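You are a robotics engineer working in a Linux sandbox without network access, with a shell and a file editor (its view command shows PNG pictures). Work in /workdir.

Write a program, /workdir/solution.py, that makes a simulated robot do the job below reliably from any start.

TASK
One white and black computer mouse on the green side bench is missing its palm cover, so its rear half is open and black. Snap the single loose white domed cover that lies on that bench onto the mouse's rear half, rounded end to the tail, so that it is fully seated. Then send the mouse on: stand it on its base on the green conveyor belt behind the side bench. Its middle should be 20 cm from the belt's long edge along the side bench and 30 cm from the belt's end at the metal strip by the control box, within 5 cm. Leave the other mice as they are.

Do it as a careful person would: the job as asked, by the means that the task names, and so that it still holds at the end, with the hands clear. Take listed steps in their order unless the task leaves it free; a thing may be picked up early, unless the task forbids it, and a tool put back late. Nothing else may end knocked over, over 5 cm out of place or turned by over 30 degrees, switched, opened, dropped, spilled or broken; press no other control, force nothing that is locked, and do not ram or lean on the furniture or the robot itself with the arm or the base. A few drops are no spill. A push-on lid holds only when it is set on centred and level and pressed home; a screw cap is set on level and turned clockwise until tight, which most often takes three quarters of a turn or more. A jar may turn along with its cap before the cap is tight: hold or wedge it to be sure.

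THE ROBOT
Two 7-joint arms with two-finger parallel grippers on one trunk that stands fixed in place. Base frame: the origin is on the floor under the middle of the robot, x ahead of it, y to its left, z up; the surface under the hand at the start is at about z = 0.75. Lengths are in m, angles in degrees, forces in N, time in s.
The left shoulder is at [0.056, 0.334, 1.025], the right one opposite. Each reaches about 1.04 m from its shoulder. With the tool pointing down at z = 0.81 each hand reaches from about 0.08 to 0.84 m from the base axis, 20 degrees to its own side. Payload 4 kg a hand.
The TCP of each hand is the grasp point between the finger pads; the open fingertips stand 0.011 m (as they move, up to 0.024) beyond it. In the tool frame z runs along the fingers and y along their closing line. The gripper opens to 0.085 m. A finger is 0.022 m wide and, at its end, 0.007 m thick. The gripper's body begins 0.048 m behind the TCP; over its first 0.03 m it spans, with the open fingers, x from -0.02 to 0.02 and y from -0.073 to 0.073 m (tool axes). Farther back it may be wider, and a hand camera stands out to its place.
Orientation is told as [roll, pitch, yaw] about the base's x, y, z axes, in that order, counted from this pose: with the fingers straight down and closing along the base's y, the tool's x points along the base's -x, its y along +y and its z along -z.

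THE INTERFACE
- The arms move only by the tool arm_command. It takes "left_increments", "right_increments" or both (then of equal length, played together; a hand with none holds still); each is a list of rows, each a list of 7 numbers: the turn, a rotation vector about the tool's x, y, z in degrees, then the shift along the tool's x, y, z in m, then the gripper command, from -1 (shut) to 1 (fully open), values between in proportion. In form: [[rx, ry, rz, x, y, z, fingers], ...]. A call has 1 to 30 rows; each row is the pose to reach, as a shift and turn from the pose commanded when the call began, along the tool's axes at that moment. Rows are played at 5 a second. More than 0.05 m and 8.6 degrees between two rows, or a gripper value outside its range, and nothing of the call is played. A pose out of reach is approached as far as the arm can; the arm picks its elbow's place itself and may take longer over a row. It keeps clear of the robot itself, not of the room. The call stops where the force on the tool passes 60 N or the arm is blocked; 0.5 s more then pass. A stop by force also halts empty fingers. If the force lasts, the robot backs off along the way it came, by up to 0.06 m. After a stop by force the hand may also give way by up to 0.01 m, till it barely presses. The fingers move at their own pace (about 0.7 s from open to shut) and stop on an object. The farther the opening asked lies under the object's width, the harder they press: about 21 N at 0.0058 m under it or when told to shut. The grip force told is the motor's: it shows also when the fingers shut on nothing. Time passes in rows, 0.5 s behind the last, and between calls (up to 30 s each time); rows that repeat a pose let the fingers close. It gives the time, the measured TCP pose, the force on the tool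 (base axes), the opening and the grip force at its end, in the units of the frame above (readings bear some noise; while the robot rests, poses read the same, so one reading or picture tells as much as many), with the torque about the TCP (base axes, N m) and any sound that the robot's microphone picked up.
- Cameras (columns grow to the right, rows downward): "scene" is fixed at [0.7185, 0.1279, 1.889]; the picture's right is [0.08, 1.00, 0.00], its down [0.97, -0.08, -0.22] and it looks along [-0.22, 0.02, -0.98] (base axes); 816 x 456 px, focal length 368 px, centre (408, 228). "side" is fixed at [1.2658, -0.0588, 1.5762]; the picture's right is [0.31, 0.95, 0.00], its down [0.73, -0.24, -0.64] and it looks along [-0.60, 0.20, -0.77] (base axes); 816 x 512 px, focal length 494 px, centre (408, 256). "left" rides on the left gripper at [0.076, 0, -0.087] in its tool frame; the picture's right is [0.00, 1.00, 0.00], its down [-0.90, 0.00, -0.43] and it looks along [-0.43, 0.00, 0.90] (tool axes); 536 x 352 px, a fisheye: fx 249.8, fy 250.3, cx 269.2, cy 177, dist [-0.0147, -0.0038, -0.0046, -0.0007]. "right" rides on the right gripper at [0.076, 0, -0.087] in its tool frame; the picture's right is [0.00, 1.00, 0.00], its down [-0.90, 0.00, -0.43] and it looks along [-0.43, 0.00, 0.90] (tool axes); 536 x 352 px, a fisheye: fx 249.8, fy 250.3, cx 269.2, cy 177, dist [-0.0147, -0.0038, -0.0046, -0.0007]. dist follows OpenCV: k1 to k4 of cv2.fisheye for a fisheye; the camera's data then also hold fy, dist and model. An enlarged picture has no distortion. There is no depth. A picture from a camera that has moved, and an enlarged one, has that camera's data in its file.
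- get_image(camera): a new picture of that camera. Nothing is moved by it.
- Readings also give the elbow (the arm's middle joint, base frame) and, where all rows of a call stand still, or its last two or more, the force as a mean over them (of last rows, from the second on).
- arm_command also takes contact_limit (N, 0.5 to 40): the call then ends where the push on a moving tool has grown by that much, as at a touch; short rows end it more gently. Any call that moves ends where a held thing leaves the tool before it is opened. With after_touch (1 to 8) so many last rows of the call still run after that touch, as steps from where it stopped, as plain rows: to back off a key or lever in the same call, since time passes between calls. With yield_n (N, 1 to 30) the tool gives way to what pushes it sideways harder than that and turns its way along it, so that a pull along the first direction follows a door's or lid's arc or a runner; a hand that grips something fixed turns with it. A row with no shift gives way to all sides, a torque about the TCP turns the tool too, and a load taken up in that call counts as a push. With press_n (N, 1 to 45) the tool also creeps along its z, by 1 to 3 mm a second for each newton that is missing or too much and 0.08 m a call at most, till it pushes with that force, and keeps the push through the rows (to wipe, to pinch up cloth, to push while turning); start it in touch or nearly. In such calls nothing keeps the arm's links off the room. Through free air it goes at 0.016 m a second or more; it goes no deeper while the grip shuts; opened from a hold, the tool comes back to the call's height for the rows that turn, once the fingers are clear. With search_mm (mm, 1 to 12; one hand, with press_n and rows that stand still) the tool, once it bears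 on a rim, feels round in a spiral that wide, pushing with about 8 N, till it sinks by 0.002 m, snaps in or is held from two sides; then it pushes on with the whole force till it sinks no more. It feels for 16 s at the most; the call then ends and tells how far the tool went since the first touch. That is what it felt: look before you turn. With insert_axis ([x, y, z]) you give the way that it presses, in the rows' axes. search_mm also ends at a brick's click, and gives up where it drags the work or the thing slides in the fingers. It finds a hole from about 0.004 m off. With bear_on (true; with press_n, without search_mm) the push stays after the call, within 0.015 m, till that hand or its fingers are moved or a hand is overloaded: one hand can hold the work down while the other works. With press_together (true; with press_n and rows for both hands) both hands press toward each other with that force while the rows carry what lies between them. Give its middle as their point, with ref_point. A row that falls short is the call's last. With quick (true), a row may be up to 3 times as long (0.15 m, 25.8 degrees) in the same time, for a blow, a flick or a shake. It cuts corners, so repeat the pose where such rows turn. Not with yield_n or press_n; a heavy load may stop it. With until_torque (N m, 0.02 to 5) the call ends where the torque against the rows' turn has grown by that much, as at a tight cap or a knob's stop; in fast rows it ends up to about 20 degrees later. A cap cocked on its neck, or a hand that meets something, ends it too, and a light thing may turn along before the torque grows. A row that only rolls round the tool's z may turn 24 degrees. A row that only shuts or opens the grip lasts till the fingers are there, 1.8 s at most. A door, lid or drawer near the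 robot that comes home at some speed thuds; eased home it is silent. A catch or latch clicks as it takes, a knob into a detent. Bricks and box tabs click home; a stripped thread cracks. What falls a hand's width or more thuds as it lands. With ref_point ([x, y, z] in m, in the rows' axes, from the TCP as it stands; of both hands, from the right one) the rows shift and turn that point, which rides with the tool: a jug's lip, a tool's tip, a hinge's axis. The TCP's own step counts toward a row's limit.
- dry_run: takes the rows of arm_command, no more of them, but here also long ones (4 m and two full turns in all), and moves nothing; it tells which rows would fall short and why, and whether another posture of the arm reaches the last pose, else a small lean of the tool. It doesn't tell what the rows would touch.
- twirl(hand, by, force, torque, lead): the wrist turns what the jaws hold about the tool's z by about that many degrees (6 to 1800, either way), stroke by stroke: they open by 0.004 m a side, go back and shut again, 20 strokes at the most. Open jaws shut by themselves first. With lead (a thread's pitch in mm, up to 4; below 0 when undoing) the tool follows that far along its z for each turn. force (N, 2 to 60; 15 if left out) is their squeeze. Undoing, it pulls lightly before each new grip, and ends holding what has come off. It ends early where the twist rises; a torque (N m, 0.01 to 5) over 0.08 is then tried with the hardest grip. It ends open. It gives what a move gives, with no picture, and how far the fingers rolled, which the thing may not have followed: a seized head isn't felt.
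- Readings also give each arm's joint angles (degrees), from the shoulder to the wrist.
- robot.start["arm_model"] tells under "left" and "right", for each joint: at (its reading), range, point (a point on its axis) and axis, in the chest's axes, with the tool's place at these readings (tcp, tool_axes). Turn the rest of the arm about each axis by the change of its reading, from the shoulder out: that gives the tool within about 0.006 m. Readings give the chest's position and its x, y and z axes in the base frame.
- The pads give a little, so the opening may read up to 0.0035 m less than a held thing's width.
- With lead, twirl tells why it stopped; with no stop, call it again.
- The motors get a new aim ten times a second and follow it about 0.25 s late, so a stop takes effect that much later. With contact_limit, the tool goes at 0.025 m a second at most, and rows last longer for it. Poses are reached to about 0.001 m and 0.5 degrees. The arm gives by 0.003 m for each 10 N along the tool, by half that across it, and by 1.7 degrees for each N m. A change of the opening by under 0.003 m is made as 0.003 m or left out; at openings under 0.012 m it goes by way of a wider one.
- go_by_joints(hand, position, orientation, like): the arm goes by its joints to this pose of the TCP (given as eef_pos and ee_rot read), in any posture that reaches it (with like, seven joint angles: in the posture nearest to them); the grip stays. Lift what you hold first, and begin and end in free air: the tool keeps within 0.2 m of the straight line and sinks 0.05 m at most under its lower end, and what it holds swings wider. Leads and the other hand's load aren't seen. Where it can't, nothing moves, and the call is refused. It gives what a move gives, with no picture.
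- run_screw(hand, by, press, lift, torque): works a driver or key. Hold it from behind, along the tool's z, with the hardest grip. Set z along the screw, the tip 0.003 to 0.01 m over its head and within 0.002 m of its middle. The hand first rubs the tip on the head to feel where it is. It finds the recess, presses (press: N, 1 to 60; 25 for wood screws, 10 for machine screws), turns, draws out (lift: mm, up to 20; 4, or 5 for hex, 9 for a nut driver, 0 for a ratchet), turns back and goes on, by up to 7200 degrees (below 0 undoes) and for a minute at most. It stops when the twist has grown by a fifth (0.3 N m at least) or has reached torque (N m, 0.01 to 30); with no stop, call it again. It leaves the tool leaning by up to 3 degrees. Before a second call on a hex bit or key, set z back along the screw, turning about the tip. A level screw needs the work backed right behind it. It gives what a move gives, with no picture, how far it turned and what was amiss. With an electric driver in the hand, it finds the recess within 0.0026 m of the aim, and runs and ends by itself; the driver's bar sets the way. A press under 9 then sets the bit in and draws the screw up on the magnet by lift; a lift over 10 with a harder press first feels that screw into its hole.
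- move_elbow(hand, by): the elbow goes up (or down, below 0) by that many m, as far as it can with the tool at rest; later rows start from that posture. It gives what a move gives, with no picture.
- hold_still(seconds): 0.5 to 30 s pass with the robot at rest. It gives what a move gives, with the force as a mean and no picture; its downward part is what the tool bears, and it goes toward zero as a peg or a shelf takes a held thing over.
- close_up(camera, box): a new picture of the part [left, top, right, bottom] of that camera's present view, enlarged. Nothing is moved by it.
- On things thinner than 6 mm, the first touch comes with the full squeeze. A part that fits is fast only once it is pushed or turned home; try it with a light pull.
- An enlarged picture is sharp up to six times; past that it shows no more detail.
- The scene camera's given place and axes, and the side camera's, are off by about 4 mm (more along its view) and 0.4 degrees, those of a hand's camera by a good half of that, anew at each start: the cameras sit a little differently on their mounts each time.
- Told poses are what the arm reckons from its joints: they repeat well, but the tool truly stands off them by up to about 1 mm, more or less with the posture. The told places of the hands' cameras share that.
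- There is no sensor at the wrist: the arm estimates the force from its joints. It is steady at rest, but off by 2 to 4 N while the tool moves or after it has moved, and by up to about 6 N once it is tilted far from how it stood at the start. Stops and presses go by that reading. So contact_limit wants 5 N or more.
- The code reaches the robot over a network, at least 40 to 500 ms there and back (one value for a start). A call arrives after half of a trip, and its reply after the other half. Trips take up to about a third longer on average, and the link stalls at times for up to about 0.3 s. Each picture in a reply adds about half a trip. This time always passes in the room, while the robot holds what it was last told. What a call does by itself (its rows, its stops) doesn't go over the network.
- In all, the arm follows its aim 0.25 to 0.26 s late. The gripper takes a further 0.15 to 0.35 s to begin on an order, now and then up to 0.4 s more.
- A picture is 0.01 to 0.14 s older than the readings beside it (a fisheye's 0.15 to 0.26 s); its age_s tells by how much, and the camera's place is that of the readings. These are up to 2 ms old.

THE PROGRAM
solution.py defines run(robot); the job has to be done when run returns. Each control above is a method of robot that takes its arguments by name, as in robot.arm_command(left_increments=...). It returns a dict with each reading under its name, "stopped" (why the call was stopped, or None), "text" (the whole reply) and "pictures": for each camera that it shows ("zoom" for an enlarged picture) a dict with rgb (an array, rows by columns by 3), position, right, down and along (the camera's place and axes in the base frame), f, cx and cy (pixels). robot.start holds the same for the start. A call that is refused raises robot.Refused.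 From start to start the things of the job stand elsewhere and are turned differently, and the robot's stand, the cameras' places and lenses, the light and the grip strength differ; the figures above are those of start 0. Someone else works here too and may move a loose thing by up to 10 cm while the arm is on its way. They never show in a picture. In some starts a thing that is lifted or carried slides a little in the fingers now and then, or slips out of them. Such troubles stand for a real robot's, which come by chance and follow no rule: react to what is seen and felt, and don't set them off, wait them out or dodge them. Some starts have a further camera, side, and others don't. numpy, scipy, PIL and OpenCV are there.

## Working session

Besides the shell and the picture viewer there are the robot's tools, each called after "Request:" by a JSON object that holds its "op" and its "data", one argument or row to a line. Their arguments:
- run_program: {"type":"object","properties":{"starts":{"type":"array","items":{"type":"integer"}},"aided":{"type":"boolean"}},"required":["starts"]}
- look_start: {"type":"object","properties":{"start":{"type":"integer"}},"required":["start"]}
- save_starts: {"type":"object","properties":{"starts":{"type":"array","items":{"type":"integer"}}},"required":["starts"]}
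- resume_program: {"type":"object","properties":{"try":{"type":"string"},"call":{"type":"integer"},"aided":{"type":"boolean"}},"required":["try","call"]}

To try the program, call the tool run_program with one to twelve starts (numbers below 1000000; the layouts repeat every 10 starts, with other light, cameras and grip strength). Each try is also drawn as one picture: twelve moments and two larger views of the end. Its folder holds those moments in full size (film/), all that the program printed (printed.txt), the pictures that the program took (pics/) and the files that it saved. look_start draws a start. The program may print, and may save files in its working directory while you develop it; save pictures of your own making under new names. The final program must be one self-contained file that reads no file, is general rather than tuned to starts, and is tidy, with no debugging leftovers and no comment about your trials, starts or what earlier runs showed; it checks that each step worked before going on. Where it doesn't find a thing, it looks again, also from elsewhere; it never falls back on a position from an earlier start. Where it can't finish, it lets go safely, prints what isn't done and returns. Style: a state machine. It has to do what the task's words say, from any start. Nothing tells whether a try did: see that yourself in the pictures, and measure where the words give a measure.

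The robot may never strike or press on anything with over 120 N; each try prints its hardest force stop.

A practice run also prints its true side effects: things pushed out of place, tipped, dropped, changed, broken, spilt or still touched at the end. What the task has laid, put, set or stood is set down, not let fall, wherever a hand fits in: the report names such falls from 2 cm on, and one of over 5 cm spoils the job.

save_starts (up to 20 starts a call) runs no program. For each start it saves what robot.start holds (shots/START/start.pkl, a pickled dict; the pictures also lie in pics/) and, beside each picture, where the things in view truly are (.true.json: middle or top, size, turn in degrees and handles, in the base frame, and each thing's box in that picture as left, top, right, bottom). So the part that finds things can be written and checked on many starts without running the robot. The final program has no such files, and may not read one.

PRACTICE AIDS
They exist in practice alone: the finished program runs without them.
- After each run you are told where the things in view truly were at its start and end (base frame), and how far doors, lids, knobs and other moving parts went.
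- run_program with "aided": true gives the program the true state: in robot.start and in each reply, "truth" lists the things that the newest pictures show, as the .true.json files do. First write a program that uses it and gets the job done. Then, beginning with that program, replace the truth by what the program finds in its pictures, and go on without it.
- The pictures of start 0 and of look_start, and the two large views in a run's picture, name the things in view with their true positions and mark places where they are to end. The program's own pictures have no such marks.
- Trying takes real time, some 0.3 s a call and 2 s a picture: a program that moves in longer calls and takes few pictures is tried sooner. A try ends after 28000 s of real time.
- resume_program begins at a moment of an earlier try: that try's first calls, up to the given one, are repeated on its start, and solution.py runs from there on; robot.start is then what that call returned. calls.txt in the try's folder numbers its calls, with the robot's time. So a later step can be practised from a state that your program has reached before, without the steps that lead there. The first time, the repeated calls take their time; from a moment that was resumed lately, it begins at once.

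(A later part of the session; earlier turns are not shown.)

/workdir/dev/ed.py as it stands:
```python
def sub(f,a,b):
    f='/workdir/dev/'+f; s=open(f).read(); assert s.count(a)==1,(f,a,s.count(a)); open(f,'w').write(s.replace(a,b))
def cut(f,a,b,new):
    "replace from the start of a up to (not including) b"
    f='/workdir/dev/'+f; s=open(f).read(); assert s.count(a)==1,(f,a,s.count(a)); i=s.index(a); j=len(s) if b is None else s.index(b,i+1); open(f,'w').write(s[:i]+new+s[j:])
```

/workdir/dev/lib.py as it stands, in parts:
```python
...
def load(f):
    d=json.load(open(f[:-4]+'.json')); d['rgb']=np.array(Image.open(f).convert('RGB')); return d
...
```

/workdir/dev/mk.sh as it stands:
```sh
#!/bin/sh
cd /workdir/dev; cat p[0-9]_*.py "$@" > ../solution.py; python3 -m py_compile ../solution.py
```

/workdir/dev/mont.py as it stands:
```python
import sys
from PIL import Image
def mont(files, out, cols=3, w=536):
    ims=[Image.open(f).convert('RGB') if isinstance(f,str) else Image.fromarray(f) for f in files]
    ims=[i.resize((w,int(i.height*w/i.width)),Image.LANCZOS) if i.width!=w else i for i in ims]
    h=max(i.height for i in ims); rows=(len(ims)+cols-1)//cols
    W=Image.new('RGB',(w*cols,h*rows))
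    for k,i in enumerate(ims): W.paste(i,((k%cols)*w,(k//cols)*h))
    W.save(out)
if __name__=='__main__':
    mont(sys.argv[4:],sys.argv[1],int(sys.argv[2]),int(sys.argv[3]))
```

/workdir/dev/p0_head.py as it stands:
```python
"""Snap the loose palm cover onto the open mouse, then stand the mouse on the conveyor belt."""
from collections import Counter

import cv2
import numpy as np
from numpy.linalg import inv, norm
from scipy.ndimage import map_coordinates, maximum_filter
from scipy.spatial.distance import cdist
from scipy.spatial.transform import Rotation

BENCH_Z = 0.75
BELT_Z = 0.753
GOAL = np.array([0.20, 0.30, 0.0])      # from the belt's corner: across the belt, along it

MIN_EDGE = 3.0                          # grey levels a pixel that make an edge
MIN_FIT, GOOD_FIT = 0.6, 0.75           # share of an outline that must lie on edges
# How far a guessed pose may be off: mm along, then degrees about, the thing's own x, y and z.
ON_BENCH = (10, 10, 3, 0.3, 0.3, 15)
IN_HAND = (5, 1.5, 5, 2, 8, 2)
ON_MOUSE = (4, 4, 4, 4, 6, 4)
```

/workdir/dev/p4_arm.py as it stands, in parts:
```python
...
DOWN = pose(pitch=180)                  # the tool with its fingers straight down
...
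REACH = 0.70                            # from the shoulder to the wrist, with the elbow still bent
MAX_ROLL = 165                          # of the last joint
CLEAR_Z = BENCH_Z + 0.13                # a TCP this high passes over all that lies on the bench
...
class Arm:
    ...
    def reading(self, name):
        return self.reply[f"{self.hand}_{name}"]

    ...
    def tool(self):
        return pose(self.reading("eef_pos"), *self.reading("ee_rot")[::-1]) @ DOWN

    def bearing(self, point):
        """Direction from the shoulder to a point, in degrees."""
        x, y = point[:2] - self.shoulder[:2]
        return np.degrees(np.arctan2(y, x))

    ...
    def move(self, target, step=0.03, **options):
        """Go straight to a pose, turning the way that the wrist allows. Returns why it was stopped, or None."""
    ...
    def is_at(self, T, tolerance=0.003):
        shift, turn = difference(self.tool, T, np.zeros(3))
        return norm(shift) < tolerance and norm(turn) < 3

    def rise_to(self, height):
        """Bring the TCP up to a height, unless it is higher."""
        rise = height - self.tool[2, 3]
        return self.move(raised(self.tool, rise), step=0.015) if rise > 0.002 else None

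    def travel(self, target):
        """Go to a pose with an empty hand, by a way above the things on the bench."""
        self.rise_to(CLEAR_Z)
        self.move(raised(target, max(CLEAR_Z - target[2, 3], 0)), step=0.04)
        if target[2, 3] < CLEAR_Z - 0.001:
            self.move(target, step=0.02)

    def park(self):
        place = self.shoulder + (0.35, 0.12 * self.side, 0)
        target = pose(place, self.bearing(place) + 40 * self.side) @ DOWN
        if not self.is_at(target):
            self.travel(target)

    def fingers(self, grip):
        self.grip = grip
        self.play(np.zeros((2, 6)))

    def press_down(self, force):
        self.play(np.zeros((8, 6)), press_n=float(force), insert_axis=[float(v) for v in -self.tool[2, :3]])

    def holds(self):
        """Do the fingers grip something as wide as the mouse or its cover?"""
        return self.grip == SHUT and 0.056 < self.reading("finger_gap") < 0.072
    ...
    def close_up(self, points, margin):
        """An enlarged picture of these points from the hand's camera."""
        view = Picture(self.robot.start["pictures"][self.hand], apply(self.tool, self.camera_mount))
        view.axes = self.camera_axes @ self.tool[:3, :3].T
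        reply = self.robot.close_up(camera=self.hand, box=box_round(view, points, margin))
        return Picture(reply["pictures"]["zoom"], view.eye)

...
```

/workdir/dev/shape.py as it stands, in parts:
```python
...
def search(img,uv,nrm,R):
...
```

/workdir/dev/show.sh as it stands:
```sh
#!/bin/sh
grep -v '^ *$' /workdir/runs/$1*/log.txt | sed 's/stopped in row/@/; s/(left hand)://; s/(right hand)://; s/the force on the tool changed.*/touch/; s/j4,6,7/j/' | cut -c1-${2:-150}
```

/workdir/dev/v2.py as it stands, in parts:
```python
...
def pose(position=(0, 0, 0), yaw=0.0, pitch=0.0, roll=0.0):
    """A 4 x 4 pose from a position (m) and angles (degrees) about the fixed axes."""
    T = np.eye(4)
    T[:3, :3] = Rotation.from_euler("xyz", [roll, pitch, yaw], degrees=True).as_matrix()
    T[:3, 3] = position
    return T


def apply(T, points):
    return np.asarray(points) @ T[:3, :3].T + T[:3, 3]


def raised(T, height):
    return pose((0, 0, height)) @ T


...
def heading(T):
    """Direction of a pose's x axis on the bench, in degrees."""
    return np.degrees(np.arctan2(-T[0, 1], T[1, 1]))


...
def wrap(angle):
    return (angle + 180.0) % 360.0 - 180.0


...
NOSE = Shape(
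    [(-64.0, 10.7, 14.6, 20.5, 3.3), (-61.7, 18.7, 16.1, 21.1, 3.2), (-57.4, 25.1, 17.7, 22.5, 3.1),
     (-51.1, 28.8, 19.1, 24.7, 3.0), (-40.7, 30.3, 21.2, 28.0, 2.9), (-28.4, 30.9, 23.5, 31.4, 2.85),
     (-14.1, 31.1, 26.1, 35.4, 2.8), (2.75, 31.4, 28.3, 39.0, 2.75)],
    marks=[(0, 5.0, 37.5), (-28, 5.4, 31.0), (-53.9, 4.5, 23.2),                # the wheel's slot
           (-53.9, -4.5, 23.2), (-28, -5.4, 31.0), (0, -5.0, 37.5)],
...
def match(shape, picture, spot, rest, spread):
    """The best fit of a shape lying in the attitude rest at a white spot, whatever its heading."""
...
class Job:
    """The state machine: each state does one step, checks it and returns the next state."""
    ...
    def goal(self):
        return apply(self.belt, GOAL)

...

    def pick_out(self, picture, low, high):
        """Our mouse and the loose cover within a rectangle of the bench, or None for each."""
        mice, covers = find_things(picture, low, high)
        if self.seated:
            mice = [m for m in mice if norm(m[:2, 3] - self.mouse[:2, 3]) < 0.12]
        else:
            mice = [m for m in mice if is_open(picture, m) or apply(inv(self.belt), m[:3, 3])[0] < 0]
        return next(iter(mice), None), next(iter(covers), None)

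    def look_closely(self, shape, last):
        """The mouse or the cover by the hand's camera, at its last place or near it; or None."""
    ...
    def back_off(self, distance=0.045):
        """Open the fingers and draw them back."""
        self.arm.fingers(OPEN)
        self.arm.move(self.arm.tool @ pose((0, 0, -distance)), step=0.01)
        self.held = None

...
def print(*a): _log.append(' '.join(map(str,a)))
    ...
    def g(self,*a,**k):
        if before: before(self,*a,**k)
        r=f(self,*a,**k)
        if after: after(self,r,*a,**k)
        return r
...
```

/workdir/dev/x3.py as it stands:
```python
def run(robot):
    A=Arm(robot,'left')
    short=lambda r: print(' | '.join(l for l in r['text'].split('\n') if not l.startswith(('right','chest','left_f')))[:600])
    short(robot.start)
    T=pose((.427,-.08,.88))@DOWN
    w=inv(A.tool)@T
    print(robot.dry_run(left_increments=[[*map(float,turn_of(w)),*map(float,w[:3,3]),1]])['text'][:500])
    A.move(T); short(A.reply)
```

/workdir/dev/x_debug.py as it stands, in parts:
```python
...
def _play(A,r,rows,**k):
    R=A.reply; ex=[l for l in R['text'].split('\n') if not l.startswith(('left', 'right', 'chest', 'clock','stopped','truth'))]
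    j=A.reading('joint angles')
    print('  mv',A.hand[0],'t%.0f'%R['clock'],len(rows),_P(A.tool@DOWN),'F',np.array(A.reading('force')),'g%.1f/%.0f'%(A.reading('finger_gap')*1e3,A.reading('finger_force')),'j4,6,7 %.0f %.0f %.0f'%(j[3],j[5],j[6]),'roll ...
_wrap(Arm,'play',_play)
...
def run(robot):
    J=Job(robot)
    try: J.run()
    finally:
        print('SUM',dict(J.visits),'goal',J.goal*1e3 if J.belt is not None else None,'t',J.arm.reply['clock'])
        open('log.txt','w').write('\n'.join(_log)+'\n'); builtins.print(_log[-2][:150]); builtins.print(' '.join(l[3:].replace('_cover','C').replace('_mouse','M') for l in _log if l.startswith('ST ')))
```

Request:
{"op": "resume_program", "data": {
  "try": "014_start108",
  "call": 2
}}

```text
start 108: the program crashed; ended at 5 s after 0 calls; force stops 0; side effects: none; picture: runs/015_start108/film.png
truly, at the start (base frame, m): finished mouse middle [0.484, 0.095, 0.769], turned 157.0 degrees; conveyor belt top [0.83, 0.2, 0.753], turned -90.0 degrees; left mouse button middle [0.478, 0.126, 0.777], turned to -0.0 degrees (shut 0.0, open 1.0); scroll wheel middle [0.498, 0.126, 0.774], turned to -0.0 degrees (shut 0.0, open 360.0); white palm cover middle [0.44, -0.08, 0.762], turned -90.0 degrees; yellow speed button middle [0.488, 0.103, 0.784], slid to -0.0 (shut 0.0, open 0.001); yellow thumb button middle [0.461, 0.118, 0.772], slid to -0.0 (shut 0.0, open 0.001); right mouse button middle [0.511, 0.112, 0.777], turned to -0.0 degrees (shut 0.0, open 1.0); bag of light guides middle [0.455, 0.451, 0.798], turned -90.0 degrees; frosted light guide middle [0.48, 0.085, 0.778], turned 156.0 degrees; left mouse button middle [0.658, -0.074, 0.78], turned to -0.0 degrees (shut 0.0, open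 1.0); scroll wheel middle [0.655, -0.054, 0.777], turned to -0.0 degrees (shut 0.0, open 360.0); yellow speed button middle [0.679, -0.061, 0.787], slid to -0.0 (shut 0.0, open 0.001); right mouse button middle [0.668, -0.039, 0.78], turned to -0.0 degrees (shut 0.0, open 1.0); frosted light guide middle [0.615, -0.265, 0.757], turned -81.0 degrees; frosted light guide middle [0.699, -0.066, 0.781], turned -105.0 degrees
truly, at the end (base frame, m): finished mouse middle [0.484, 0.095, 0.769], turned 157.0 degrees; conveyor belt top [0.83, 0.2, 0.753], turned -90.0 degrees; bag of light guides middle [0.455, 0.451, 0.798], turned -90.0 degrees; left mouse button middle [0.653, 0.495, 0.78], turned to -0.0 degrees (shut 0.0, open 1.0); scroll wheel middle [0.648, 0.515, 0.777], turned to -0.0 degrees (shut 0.0, open 360.0); yellow speed button middle [0.673, 0.51, 0.787], slid to -0.0 (shut 0.0, open 0.001); right mouse button middle [0.66, 0.531, 0.78], turned to -0.0 degrees (shut 0.0, open 1.0); left mouse button middle [0.653, 0.589, 0.78], turned to -0.0 degrees (shut 0.0, open 1.0); frosted light guide middle [0.693, 0.506, 0.781], turned -101.0 degrees; loose-covered mouse middle [0.682, 0.508, 0.772], turned -101.0 degrees; yellow thumb button middle [0.664, 0.573, 0.775], slid to -0.0 (shut 0.0, open 0.001); scroll wheel middle [0.65, 0.609, 0.777], turned to -0.0 degrees (shut 0.0, open 360.0); frosted light guide middle [0.63, -0.288, 0.759], turned 0.0 degrees; frosted light guide middle [0.655, -0.314, 0.77], turned -179.0 degrees; frosted light guide middle [0.656, -0.318, 0.761], turned -111.0 degrees; yellow speed button middle [0.674, 0.603, 0.787], slid to -0.0 (shut 0.0, open 0.001)
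truly, parts that move: left mouse button turns from 0 (shut) to 1 (open) degrees: -0 at the start, -0 to -0 on the way, -0 at the end; scroll wheel turns from 0 (shut) to 360 (open) degrees: -0 at the start, -0 to -0 on the way, -0 at the end; yellow speed button slides from 0 (shut) to 1 (open) mm: -0 at the start, -0 to -0 on the way, -0 at the end; yellow thumb button slides from 0 (shut) to 1 (open) mm: -0 at the start, -0 to -0 on the way, -0 at the end; right mouse button turns from 0 (shut) to 1 (open) degrees: -0 at the start, -0 to -0 on the way, -0 at the end; left mouse button turns from 0 (shut) to 1 (open) degrees: -0 at the start, -0 to -0 on the way, -0 at the end; scroll wheel turns from 0 (shut) to 360 (open) degrees: -0 at the start, -0 to -0 on the way, -0 at the end; right mouse button turns from 0 (shut) to 1 (open) degrees: -0 at the start, -0 to -0 on the way, -0 at the end
Traceback (most recent call last):
  File "solution.py", line 811, in run
    A=Arm(robot,'left')
  File "solution.py", line 386, in __init__
    self.camera_axes = Picture(start["pictures"][hand]).axes @ self.tool[:3, :3]
                               ~~~~~~~~~~~~~~~~~^^^^^^
KeyError: 'left'
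```

```bash
cd /workdir; cat > dev/x_resume.py <<'E'
def _fill(robot):
    if 'scene' not in robot.start.get('pictures',{}):
        P={}
        for c in ('scene','side','left','right'):
            try: P[c]=robot.get_image(camera=c)['pictures'][c]
            except robot.Refused: pass
        robot.start['pictures']=P
E
sed -i 's/^    A=Arm(robot,.left.)$/    _fill(robot); A=Arm(robot,"left")/' dev/x3.py; dev/mk.sh x_resume.py x3.py
```

```text
(no output)
```

Request:
{"op": "resume_program", "data": {
  "try": "014_start108",
  "call": 2
}}

```text
start 108: the program ran to its end; ended at 10 s after 6 calls; force stops 0; side effects: none; picture: runs/016_start108/film.png
truly, at the start (base frame, m): finished mouse middle [0.484, 0.095, 0.769], turned 157.0 degrees; conveyor belt top [0.83, 0.2, 0.753], turned -90.0 degrees; left mouse button middle [0.478, 0.126, 0.777], turned to -0.0 degrees (shut 0.0, open 1.0); scroll wheel middle [0.498, 0.126, 0.774], turned to -0.0 degrees (shut 0.0, open 360.0); white palm cover middle [0.44, -0.08, 0.762], turned -90.0 degrees; yellow speed button middle [0.488, 0.103, 0.784], slid to -0.0 (shut 0.0, open 0.001); yellow thumb button middle [0.461, 0.118, 0.772], slid to -0.0 (shut 0.0, open 0.001); right mouse button middle [0.511, 0.112, 0.777], turned to -0.0 degrees (shut 0.0, open 1.0); bag of light guides middle [0.455, 0.451, 0.798], turned -90.0 degrees; frosted light guide middle [0.48, 0.085, 0.778], turned 156.0 degrees; left mouse button middle [0.658, -0.074, 0.78], turned to -0.0 degrees (shut 0.0, open 1.0); scroll wheel middle [0.655, -0.054, 0.777], turned to -0.0 degrees (shut 0.0, open 360.0); yellow speed button middle [0.679, -0.061, 0.787], slid to -0.0 (shut 0.0, open 0.001);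 right mouse button middle [0.668, -0.039, 0.78], turned to -0.0 degrees (shut 0.0, open 1.0); frosted light guide middle [0.615, -0.265, 0.757], turned -81.0 degrees; frosted light guide middle [0.699, -0.066, 0.781], turned -105.0 degrees
truly, at the end (base frame, m): finished mouse middle [0.484, 0.095, 0.769], turned 157.0 degrees; conveyor belt top [0.83, 0.2, 0.753], turned -90.0 degrees; frosted light guide middle [0.48, 0.085, 0.778], turned 156.0 degrees; yellow speed button middle [0.488, 0.103, 0.784], slid to -0.0 (shut 0.0, open 0.001); yellow thumb button middle [0.461, 0.118, 0.772], slid to -0.0 (shut 0.0, open 0.001); left mouse button middle [0.478, 0.126, 0.777], turned to -0.0 degrees (shut 0.0, open 1.0); right mouse button middle [0.511, 0.112, 0.777], turned to -0.0 degrees (shut 0.0, open 1.0); scroll wheel middle [0.498, 0.126, 0.774], turned to -0.0 degrees (shut 0.0, open 360.0); white palm cover middle [0.44, -0.08, 0.762], turned -90.0 degrees; scroll wheel middle [0.655, -0.054, 0.777], turned to -0.0 degrees (shut 0.0, open 360.0); right mouse button middle [0.668, -0.039, 0.78], turned to -0.0 degrees (shut 0.0, open 1.0); left mouse button middle [0.658, -0.074, 0.78], turned to -0.0 degrees (shut 0.0, open 1.0); yellow speed button middle [0.679, -0.061, 0.787], slid to -0.0 (shut 0.0, open 0.001); yellow thumb button middle [0.668, -0.09, 0.775], slid to -0.0 (shut 0.0, open 0.001); finished mouse middle [0.688, -0.063, 0.772], turned -105.0 degrees; frosted light guide middle [0.699, -0.066, 0.781], turned -105.0 degrees
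truly, parts that move: left mouse button turns from 0 (shut) to 1 (open) degrees: -0 at the start, -0 to -0 on the way, -0 at the end; scroll wheel turns from 0 (shut) to 360 (open) degrees: -0 at the start, -0 to -0 on the way, -0 at the end; yellow speed button slides from 0 (shut) to 1 (open) mm: -0 at the start, -0 to -0 on the way, -0 at the end; yellow thumb button slides from 0 (shut) to 1 (open) mm: -0 at the start, -0 to -0 on the way, -0 at the end; right mouse button turns from 0 (shut) to 1 (open) degrees: -0 at the start, -0 to -0 on the way, -0 at the end; left mouse button turns from 0 (shut) to 1 (open) degrees: -0 at the start, -0 to -0 on the way, -0 at the end; scroll wheel turns from 0 (shut) to 360 (open) degrees: -0 at the start, -0 to -0 on the way, -0 at the end; right mouse button turns from 0 (shut) to 1 (open) degrees: -0 at the start, -0 to -0 on the way, -0 at the end
clock: 5.2 | left_eef_pos: [0.4132, 0.4457, 1.0244] | left_ee_rot: [-0.1, 0.1, 59.1] | left_joint angles: [103.8, -41.7, 81.5, 100.8, 41.1, 87.5, 93.6] | left_elbow: [0.1361, 0.5949, 1.343]
left hand would fall short: row 1 (row 1: joint 1 at its end (1 is at the shoulder); short by 0.118 m and 13.0 degrees; another posture of the arm reaches the last pose)
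clock: 9.9 | left_eef_pos: [0.4247, 0.0325, 0.9099] | left_ee_rot: [-0.3, 0.1, 12.9] | left_joint angles: [175.2, -58.9, 93.9, 95.4, 59.2, 83.5, 79.2] | left_elbow: [0.4172, 0.3469, 1.248] | left hand out of reach, approached as far as the arm can: row 16 (row 16: joint 1 at its end (1 is at the shoulder); short by 0.031 m and 4.0 degrees) | left joints allow a turn about the tool's z of: [100.0, -250.0]
```

Request:
{"op": "save_starts", "data": {
  "starts": [108,40,41,42,43,44,45,46,47,48,49,50,51,52,53,54,55,56,57,58]
}}

```text
shots/108: start.pkl, pics/000_scene.true.json, pics/000_right.true.json, pics/000_left.true.json, pics/000_side.true.json
shots/40: start.pkl, pics/000_scene.true.json, pics/000_right.true.json, pics/000_left.true.json, pics/000_side.true.json
shots/41: start.pkl, pics/000_scene.true.json, pics/000_right.true.json, pics/000_left.true.json, pics/000_side.true.json
shots/42: start.pkl, pics/000_scene.true.json, pics/000_right.true.json, pics/000_left.true.json, pics/000_side.true.json
shots/43: start.pkl, pics/000_scene.true.json, pics/000_right.true.json, pics/000_left.true.json, pics/000_side.true.json
shots/44: start.pkl, pics/000_scene.true.json, pics/000_right.true.json, pics/000_left.true.json, pics/000_side.true.json
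shots/45: start.pkl, pics/000_scene.true.json, pics/000_right.true.json, pics/000_left.true.json, pics/000_side.true.json
shots/46: start.pkl, pics/000_scene.true.json, pics/000_right.true.json, pics/000_left.true.json, pics/000_side.true.json
shots/47: start.pkl, pics/000_scene.true.json, pics/000_right.true.json, pics/000_left.true.json, pics/000_side.true.json
shots/48: start.pkl, pics/000_scene.true.json, pics/000_right.true.json, pics/000_left.true.json, pics/000_side.true.json
shots/49: start.pkl, pics/000_scene.true.json, pics/000_right.true.json, pics/000_left.true.json, pics/000_side.true.json
shots/50: start.pkl, pics/000_scene.true.json, pics/000_right.true.json, pics/000_left.true.json, pics/000_side.true.json
shots/51: start.pkl, pics/000_scene.true.json, pics/000_right.true.json, pics/000_left.true.json, pics/000_side.true.json
shots/52: start.pkl, pics/000_scene.true.json, pics/000_right.true.json, pics/000_left.true.json, pics/000_side.true.json
shots/53: start.pkl, pics/000_scene.true.json, pics/000_right.true.json, pics/000_left.true.json, pics/000_side.true.json
shots/54: start.pkl, pics/000_scene.true.json, pics/000_right.true.json, pics/000_left.true.json, pics/000_side.true.json
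shots/55: start.pkl, pics/000_scene.true.json, pics/000_right.true.json, pics/000_left.true.json, pics/000_side.true.json
shots/56: start.pkl, pics/000_scene.true.json, pics/000_right.true.json, pics/000_left.true.json, pics/000_side.true.json
shots/57: start.pkl, pics/000_scene.true.json, pics/000_right.true.json, pics/000_left.true.json, pics/000_side.true.json
shots/58: start.pkl, pics/000_scene.true.json, pics/000_right.true.json, pics/000_left.true.json, pics/000_side.true.json
```

```bash
cd /workdir; python3 - <<'E'
import pickle,numpy as np,os
np.set_printoptions(precision=2,suppress=True,linewidth=170)
J=[];P=[]
for i in sorted(map(int,os.listdir('shots'))):
    s=pickle.load(open(f'/workdir/shots/{i}/start.pkl','rb'))
    for h in('left','right'):
        j=np.array(s[h+'_joint angles'])
        if j[1]<12 or j[2]>-10 or j[6]<0 or j[2]<-100: print(i,h,s[h+'_eef_pos'],s[h+'_ee_rot'],j,s[h+'_elbow'])
        else: J.append(j); P.append(np.abs(s[h+'_eef_pos']))
print(len(J),np.min(J,0),np.max(J,0),np.min(P,0),np.max(P,0))
E
```

```text
18 left [0.5367, 0.3243, 0.9911] [0.0, 0.0, 0.0] [  27.4   28.9   42.6   85.2  -19.9   73.7 -162.7] [0.2472, 0.241, 1.3911]
24 left [0.4868, 0.3455, 1.0514] [0.0, -0.1, 0.0] [  41.8   25.3   67.1   87.3  -23.4   82.8 -153.8] [0.2041, 0.213, 1.4032]
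30 left [0.5111, 0.3628, 0.9838] [0.0, 0.0, 0.0] [  26.8   26.9   47.    91.1  -20.5   71.  -156.2] [0.237, 0.249, 1.3981]
34 left [0.5288, 0.3367, 0.994] [0.0, -0.1, -0.1] [  29.2   28.7   47.5   86.7  -21.6   74.1 -159.2] [0.244, 0.2361, 1.3919]
50 left [0.515, 0.3582, 0.9982] [0.1, 0.0, 0.0] [  28.5   27.1   49.3   88.7  -21.    73.8 -156.4] [0.2361, 0.243, 1.3971]
108 left [0.4767, 0.262, 1.0469] [-0.1, -0.1, 0.0] [139.7 -47.6  81.3  89.1  47.4  96.8 125.1] [0.3011, 0.52, 1.3131]
114 [-48.6  12.9 -82.   69.1   6.1  69.  134.2] [ 13.6  45.  -21.5  93.   41.5  86.6 167.1] [0.42 0.08 0.97] [0.57 0.38 1.07]
```

```bash
cd /workdir; cat > dev/an.py <<'E'
import sys,glob,re,numpy as np
for d in sorted(sum([glob.glob('/workdir/runs/'+a+'*') for a in sys.argv[1:]],[])):
    try: L=open(d+'/log.txt').read().split('\n')
    except FileNotFoundError: continue
    st='';ev=[];sc={'cover':[], 'nose':[]};both=[];gaps=[];grip=0
    for l in L:
        if l.startswith('ST '): st=l[3:]
        m=re.match(r'  ms (\w+) ([\d.]+) \[.*\] d \[(.*)\]',l)
        if m:
            v=np.array(m[3].split(),float); sc[m[1]].append(float(m[2]))
            inhand=st in('align_cover','set_cover') and m[1]=='cover'
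            if np.linalg.norm(v)>(2.5 if inhand else 13) or float(m[2])<.66: ev.append(f'{st[:6]}:{m[1][0]}{m[2]}({v[0]:.0f},{v[1]:.0f},{v[2]:.0f})')
        m=re.match(r'  both (\w+) \[(.*)\] \[(.*)\]',l)
        if m: both.append('%.1f,%.1f,%.1f'%tuple(map(float,m[2].split())))
        m=re.search(r' g(6[\d.]+)/(\d+)',l)
        if m: gaps.append(float(m[1])); grip=int(m[2])
        if 'left the tool' in l: ev.append(st[:6]+':DROP')
        if 'reach' in l: ev.append(st[:6]+':SHORT')
        if 'heard' in l and 'snap' not in l: ev.append(st[:6]+':'+l[l.index('heard'):][:14])
    print(d.split('start')[1],'%dN'%grip,'gap%.1f'%min(gaps or [0]),'c%.2f n%.2f'%(min(sc['cover'] or [0]),min(sc['nose'] or [0])),' '.join(both[:5]),*ev[:8])
E
python3 dev/an.py 012 013 014
```

```text
0 21N gap64.8 c0.75 n0.78 -0.4,-0.2,1.4 -0.7,0.3,2.1 -0.2,0.2,0.5 -0.3,0.0,0.4
4 25N gap65.1 c0.71 n0.79 0.4,0.6,1.6 -0.4,0.2,1.4 -0.2,0.1,0.4 -0.2,0.0,0.3
5 22N gap65.2 c0.74 n0.85 -0.8,0.1,1.9 -0.5,-0.0,0.9 -0.2,0.0,-0.3 -0.3,0.1,1.1
6 41N gap64.3 c0.75 n0.83 -0.2,0.5,1.8 -0.3,0.1,0.4 -0.1,-0.0,0.5 align_:c0.76(-0,-1,-2)
7 24N gap65.2 c0.79 n0.82 0.0,0.5,1.4 -0.4,0.3,1.4 -0.1,0.1,0.2 -0.3,-0.1,-0.0
8 31N gap65.6 c0.76 n0.80 -0.3,0.4,1.7 -0.2,0.1,0.1 -0.5,-0.0,-0.3
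9 23N gap65.2 c0.76 n0.83 -0.6,-0.0,1.9 -0.6,-0.1,1.8 -0.6,0.5,0.6 -0.3,0.2,0.9
12 42N gap65.2 c0.76 n0.81 -0.0,-0.0,1.6 0.2,-0.1,1.5 -0.5,0.6,0.1 -0.0,0.1,-0.2
15 21N gap64.7 c0.75 n0.84 -0.1,-0.2,1.4 0.3,0.0,1.4 -0.9,0.3,0.5 0.1,-0.0,-0.0
101 40N gap65.5 c0.76 n0.82 -0.6,0.5,1.8 -0.5,0.6,2.1 -0.6,-0.1,0.6 -0.2,0.0,0.3
102 44N gap64.8 c0.77 n0.88 0.0,0.2,1.5 0.0,0.1,1.3 -0.5,-0.3,-0.1 -0.1,-0.1,-0.1
103 21N gap65.5 c0.80 n0.84 -0.2,-0.1,1.5 0.2,-0.0,1.8 -0.1,0.2,-0.3 -0.4,0.0,0.0
104 36N gap65.3 c0.69 n0.77 0.1,-0.1,1.4 -0.2,-0.2,1.7 0.3,-0.4,-0.7 -0.6,-0.1,-0.7
105 24N gap65.3 c0.74 n0.79 -0.7,0.2,1.6 -0.5,0.4,1.8 -0.3,0.0,0.2 -0.2,0.1,0.4 align_:n0.80(2,13,-1)
106 27N gap65.3 c0.76 n0.86 -0.8,0.1,1.6 -0.5,0.2,1.4 -0.3,0.1,0.3 -0.2,0.0,0.6
107 26N gap65.3 c0.78 n0.79 -0.3,0.5,1.6 -0.2,-0.3,2.0 -0.3,0.2,0.6 -0.0,-0.0,0.5
108 0N gap0.0 c0.77 n0.00 
109 44N gap64.5 c0.75 n0.81 -0.8,0.1,2.0 -0.4,-0.2,2.1 -0.3,0.1,0.3 -0.4,0.0,0.7 align_:c0.75(-1,-4,-1)
110 40N gap64.7 c0.75 n0.84 -0.2,0.2,1.7 -0.2,0.3,1.4 -0.1,0.1,0.2 -0.0,-0.0,-0.0
111 32N gap64.4 c0.71 n0.77 -0.4,0.0,1.5 -0.4,0.1,1.8 -0.3,0.1,0.2 -0.5,0.1,0.6
112 26N gap65.6 c0.76 n0.84 -0.8,0.1,1.5 -0.5,0.2,1.6 -0.0,0.2,-0.0 -0.3,0.1,0.4
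```

```bash
cd /workdir; for d in runs/01[1-4]_*; do f=$d/log.txt; [ -f $f ] || f=$d/printed.txt; echo -n "${d#*start} "; grep -m1 pick_out $f | sed 's/pick_out//; s/ [0-9.]*|[-0-9.]* [-0-9.]* / /g'; done | sort -k1,1n | awk '{print substr($1,length($1)), $0}' | sort -s -k1,1 | cut -c3-; dev/show.sh 014_start109 | sed -n '9,24p'
```

```text
0    [482.6 123.0 164.5] [410.6 -33.0 -0.1]
110    [484.5 126.9 165.0] [412.8 -29.6 -0.3]
1    [476.1 41.7 -171.4] [410.3 -124.4 -0.5]
101    [474.0 35.6 -171.4] [408.1 -130.5 0.5]
111    [473.1 39.5 -171.5] [407.5 -126.6 -0.2]
12    [528.8 84.1 120.5] [410.2 -89.3 -0.0]
102    [536.1 86.6 120.7] [409.6 -80.7 -0.3]
112    [536.4 87.2 120.7] [410.6 -77.5 0.2]
3    [539.8 52.7 -61.4] -
103    [537.7 56.1 -61.9] [404.0 -77.9 0.7]
4    [504.4 138.3 -33.8] [402.1 -32.2 0.2]
104    [512.6 135.1 -34.8] [409.6 -37.0 0.0]
5    [565.4 62.3 149.4] [454.4 -80.9 -0.0]
15    - [458.4 -78.3 0.5]
105    [571.8 73.1 149.0] [461.0 -71.1 -0.1]
6    [573.3 1.6 152.7] [461.9 -132.4 0.7]
106    [558.7 -3.8 151.7] [456.1 -140.4 0.1]
7    [477.1 49.4 -50.8] [408.4 -83.0 -0.3]
107    [474.9 48.1 -51.1] [406.9 -81.0 0.2]
8    [486.9 97.2 -113.6] [406.5 -77.6 0.1]
108    [488.7 94.8 -113.7] [408.4 -80.1 0.3]
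9    [462.1 102.5 102.0] [409.0 -77.5 0.5]
109    [457.2 99.2 101.8] [402.7 -81.0 -0.1]
  ms cover 0.93 [407.5 -83.5 730.6|-0.1 -9.1 0.2] d [-0.1  0.6 -0.2]
  mv l t14 2 [430.1 -82.6 807.2|-0.2 -0.5 0.1] F [ 1.  -1.1  0.5] g85.3/0 j 81 58 106 roll -102   
  mv l t17 11 [428.8 -83.6 768.1|-0.2 -0.5 0.1] F [ 0.7 -0.1  1.3] g85.3/0 j 82 53 104 roll -101 c  
  mv l t19 2 [429.1 -84.0 768.7|-0.2 -0.6 0.1] F [0.9 0.  3.6] g65.5/44 j 82 54 104 roll -101   
  mv l t21 5 [429.8 -83.4 814.4|-0.0 -0.6 0.1] F [-0.3 -1.   1.4] g64.8/42 j 80 59 106 roll -101   
ST align_cover
  mv l t25 16 [452.4 125.3 820.3|0.4 8.6 101.6] F [ 0.6 -1.6 -0.3] g64.5/41 j 110 32 47 roll -20   
  ms nose 0.83 [459.5 102.7 748.8|-0.2 0.2 101.6] d [ 3.1 -2.8 -1.2]
  ms cover 0.75 [460.1 98.7 784.2|1.2 -1.9 101.5] d [-1.2 -3.5 -0.9]
  mv l t27 2 [451.0 130.4 813.9|-0.8 10.4 101.4] F [ 1.  -1.9  1.3] g64.5/41 j 113 28 49 roll -21   
  ms nose 0.89 [459.3 102.8 749.8|-0.2 0.0 101.7] d [ 0.2  0.2 -0.2]
  ms cover 0.75 [459.7 103.1 778.7|0.1 -0.2 101.7] d [ 0.2 -0.  -0. ]
  mv l t29 2 [450.0 130.2 803.8|-1.3 10.4 101.3] F [ 1.9 -0.9  1.4] g64.5/41 j 114 25 48 roll -21   
  ms nose 0.83 [459.5 102.8 749.9|-0.2 0.1 101.7] d [-0. -0. -0.]
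  ms cover 0.75 [458.9 102.8 768.5|-0.2 -0.2 101.7] d [-0.1 -0.  -0.1]
ST set_cover
```

```bash
cd /workdir; for r in 003 004 005; do echo $r; ls runs/${r}_start0/pics | grep png | tail -4 | tr '\n' ' '; tail -1 runs/${r}_start0/calls.txt; grep -o "tilt[^,]*\|156" runs/${r}_start0/printed.txt | sort | uniq -c | head -3; done; wc -l solution.py; python3 dev/mont.py /tmp/m.png 3 450 $(ls runs/003_start0/pics/*.png | tail -3) $(ls runs/004_start0/pics/*.png | tail -3)
```

```text
003
000_side.png 004_left.png 005_zoom.png 009_left.png 8 7.4 s get_image
      3 tilt': 0
      1 tilt': 107
      1 tilt': 110
004
046_right.png 047_zoom.png 048_left.png 049_zoom.png 43 35.8 s close_up
      8 156
005
065_right.png 066_zoom.png 067_left.png 068_zoom.png 58 69.4 s close_up
824 solution.py
```

View /tmp/m.png

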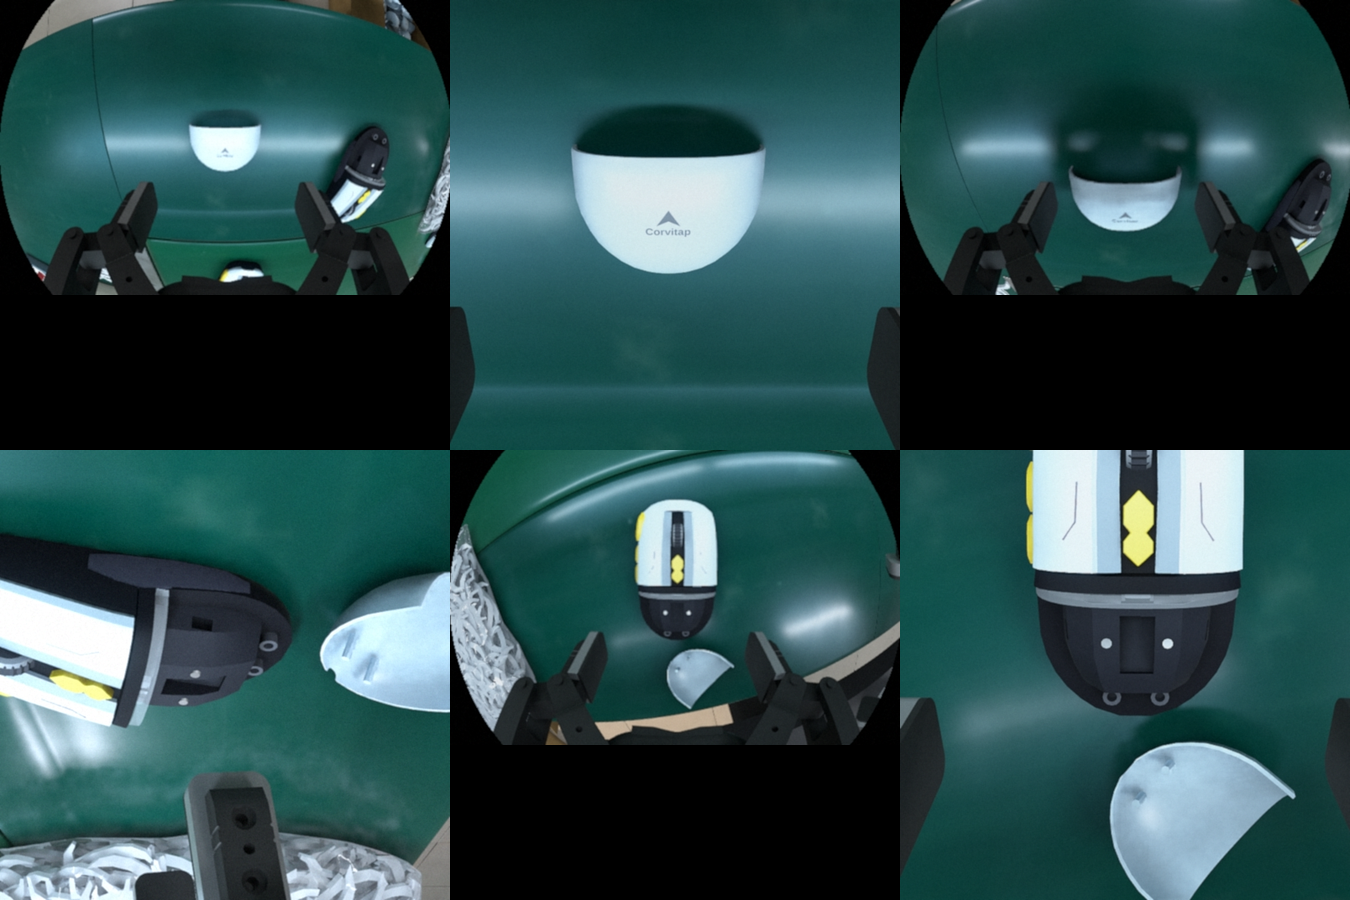

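```bash
cd /workdir/dev; python3 - <<'E'
from ed import *
cut('p4_arm.py',"    def park(self):","    def fingers",'''    def park(self):
        """Go to the robot's own side, out of the cameras' way, with the elbow up and out."""
        place = self.shoulder + (0.42, 0.12 * self.side, 0)
        yaw = self.bearing(place) + 40 * self.side
        target = pose(place, yaw) @ DOWN
        joints = self.reading("joint angles")
        if joints[1] < 0 or joints[2] > 0:
            self.rise_to(place[2] - 0.05)
            with suppress(self.robot.Refused):
                self.reply = self.robot.go_by_joints(hand=self.hand, position=place.tolist(),
                                                     orientation=[0, 0, float(yaw)], like=PARK_JOINTS)
        if not self.is_at(target, 0.01):
            self.travel(target)

''')
sub('p4_arm.py',"MAX_ROLL = 165 ","PARK_JOINTS = [-55, 25, -55, 92, 20, 73, 115]\nMAX_ROLL = 165 ")
sub('p0_head.py',"from collections import Counter\n","from collections import Counter\nfrom contextlib import suppress\n")
sub('x_debug.py',"'j4,6,7 %.0f %.0f %.0f'%(j[3],j[5],j[6])","'j',*['%.0f'%v for v in j]")
sub('x_debug.py',"if not l.startswith(('left', 'right', 'chest', 'clock','stopped','truth'))]","if not l.startswith(('left_', 'right_','left joints','right joints', 'chest', 'clock','stopped','truth'))]")
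sub('x_debug.py',"    J=Job(robot)\n","    _fill(robot); J=Job(robot)\n    if 'setup' in globals(): setup(J)\n")
E
cat x_resume.py >> x_debug.py
cat > x4.py <<'E'
def setup(J):
    key=int(abs(J.robot.start['left_eef_pos'][0])*1e4); rng=np.random.default_rng(key); out=[]
    def align():
        arm=J.arm; s=rng.choice([.7,.8,.9,1.,1.]); h=.034 if s<1 else rng.choice([.034,.018])
        hover=raised(J.mouse@inv(J.held),.034)
        if s==1:
            arm.move(hover); m=J.look_closely(NOSE,J.mouse); J.mouse=m if m is not None else J.mouse
            arm.move(raised(J.mouse@inv(J.held),h))
        else:
            T=hover.copy(); T[:2,3]=arm.tool[:2,3]*(1-s)+s*hover[:2,3]; arm.move(T)
        J.back_off(); arm.rise_to(CLEAR_Z); arm.close_up(apply(arm.tool,[[0,0,.11]]),.09)
        r=J.robot.get_image(camera='scene')
        t={o['name']:o for o in r['truth'] if o['name'] in('white palm cover','finished mouse') and o['centre'][0]<J.goal[0]-.15 and abs(o['centre'][1])<.3}
        r=J.robot.get_image(camera=arm.hand)
        t.update({o['name']:o for o in r['truth'] if o['name'] in('white palm cover','finished mouse') and o['centre'][0]<J.goal[0]-.15 and abs(o['centre'][1])<.3})
        c=t.get('white palm cover'); 
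        builtins.print('drop',s,h,c and (apply(inv(J.mouse),c['centre'])*1e3,wrap(c['yaw']+90-heading(J.mouse)).round(),c['tilt']))
        return J.survey if c and c['centre'][2]<.764 and c['tilt']<12 and J.visits['survey']<4 else None
    align.__name__='align_cover'; J.align_cover=align
E
./mk.sh x_debug.py x4.py
```

```text
(no output)
```

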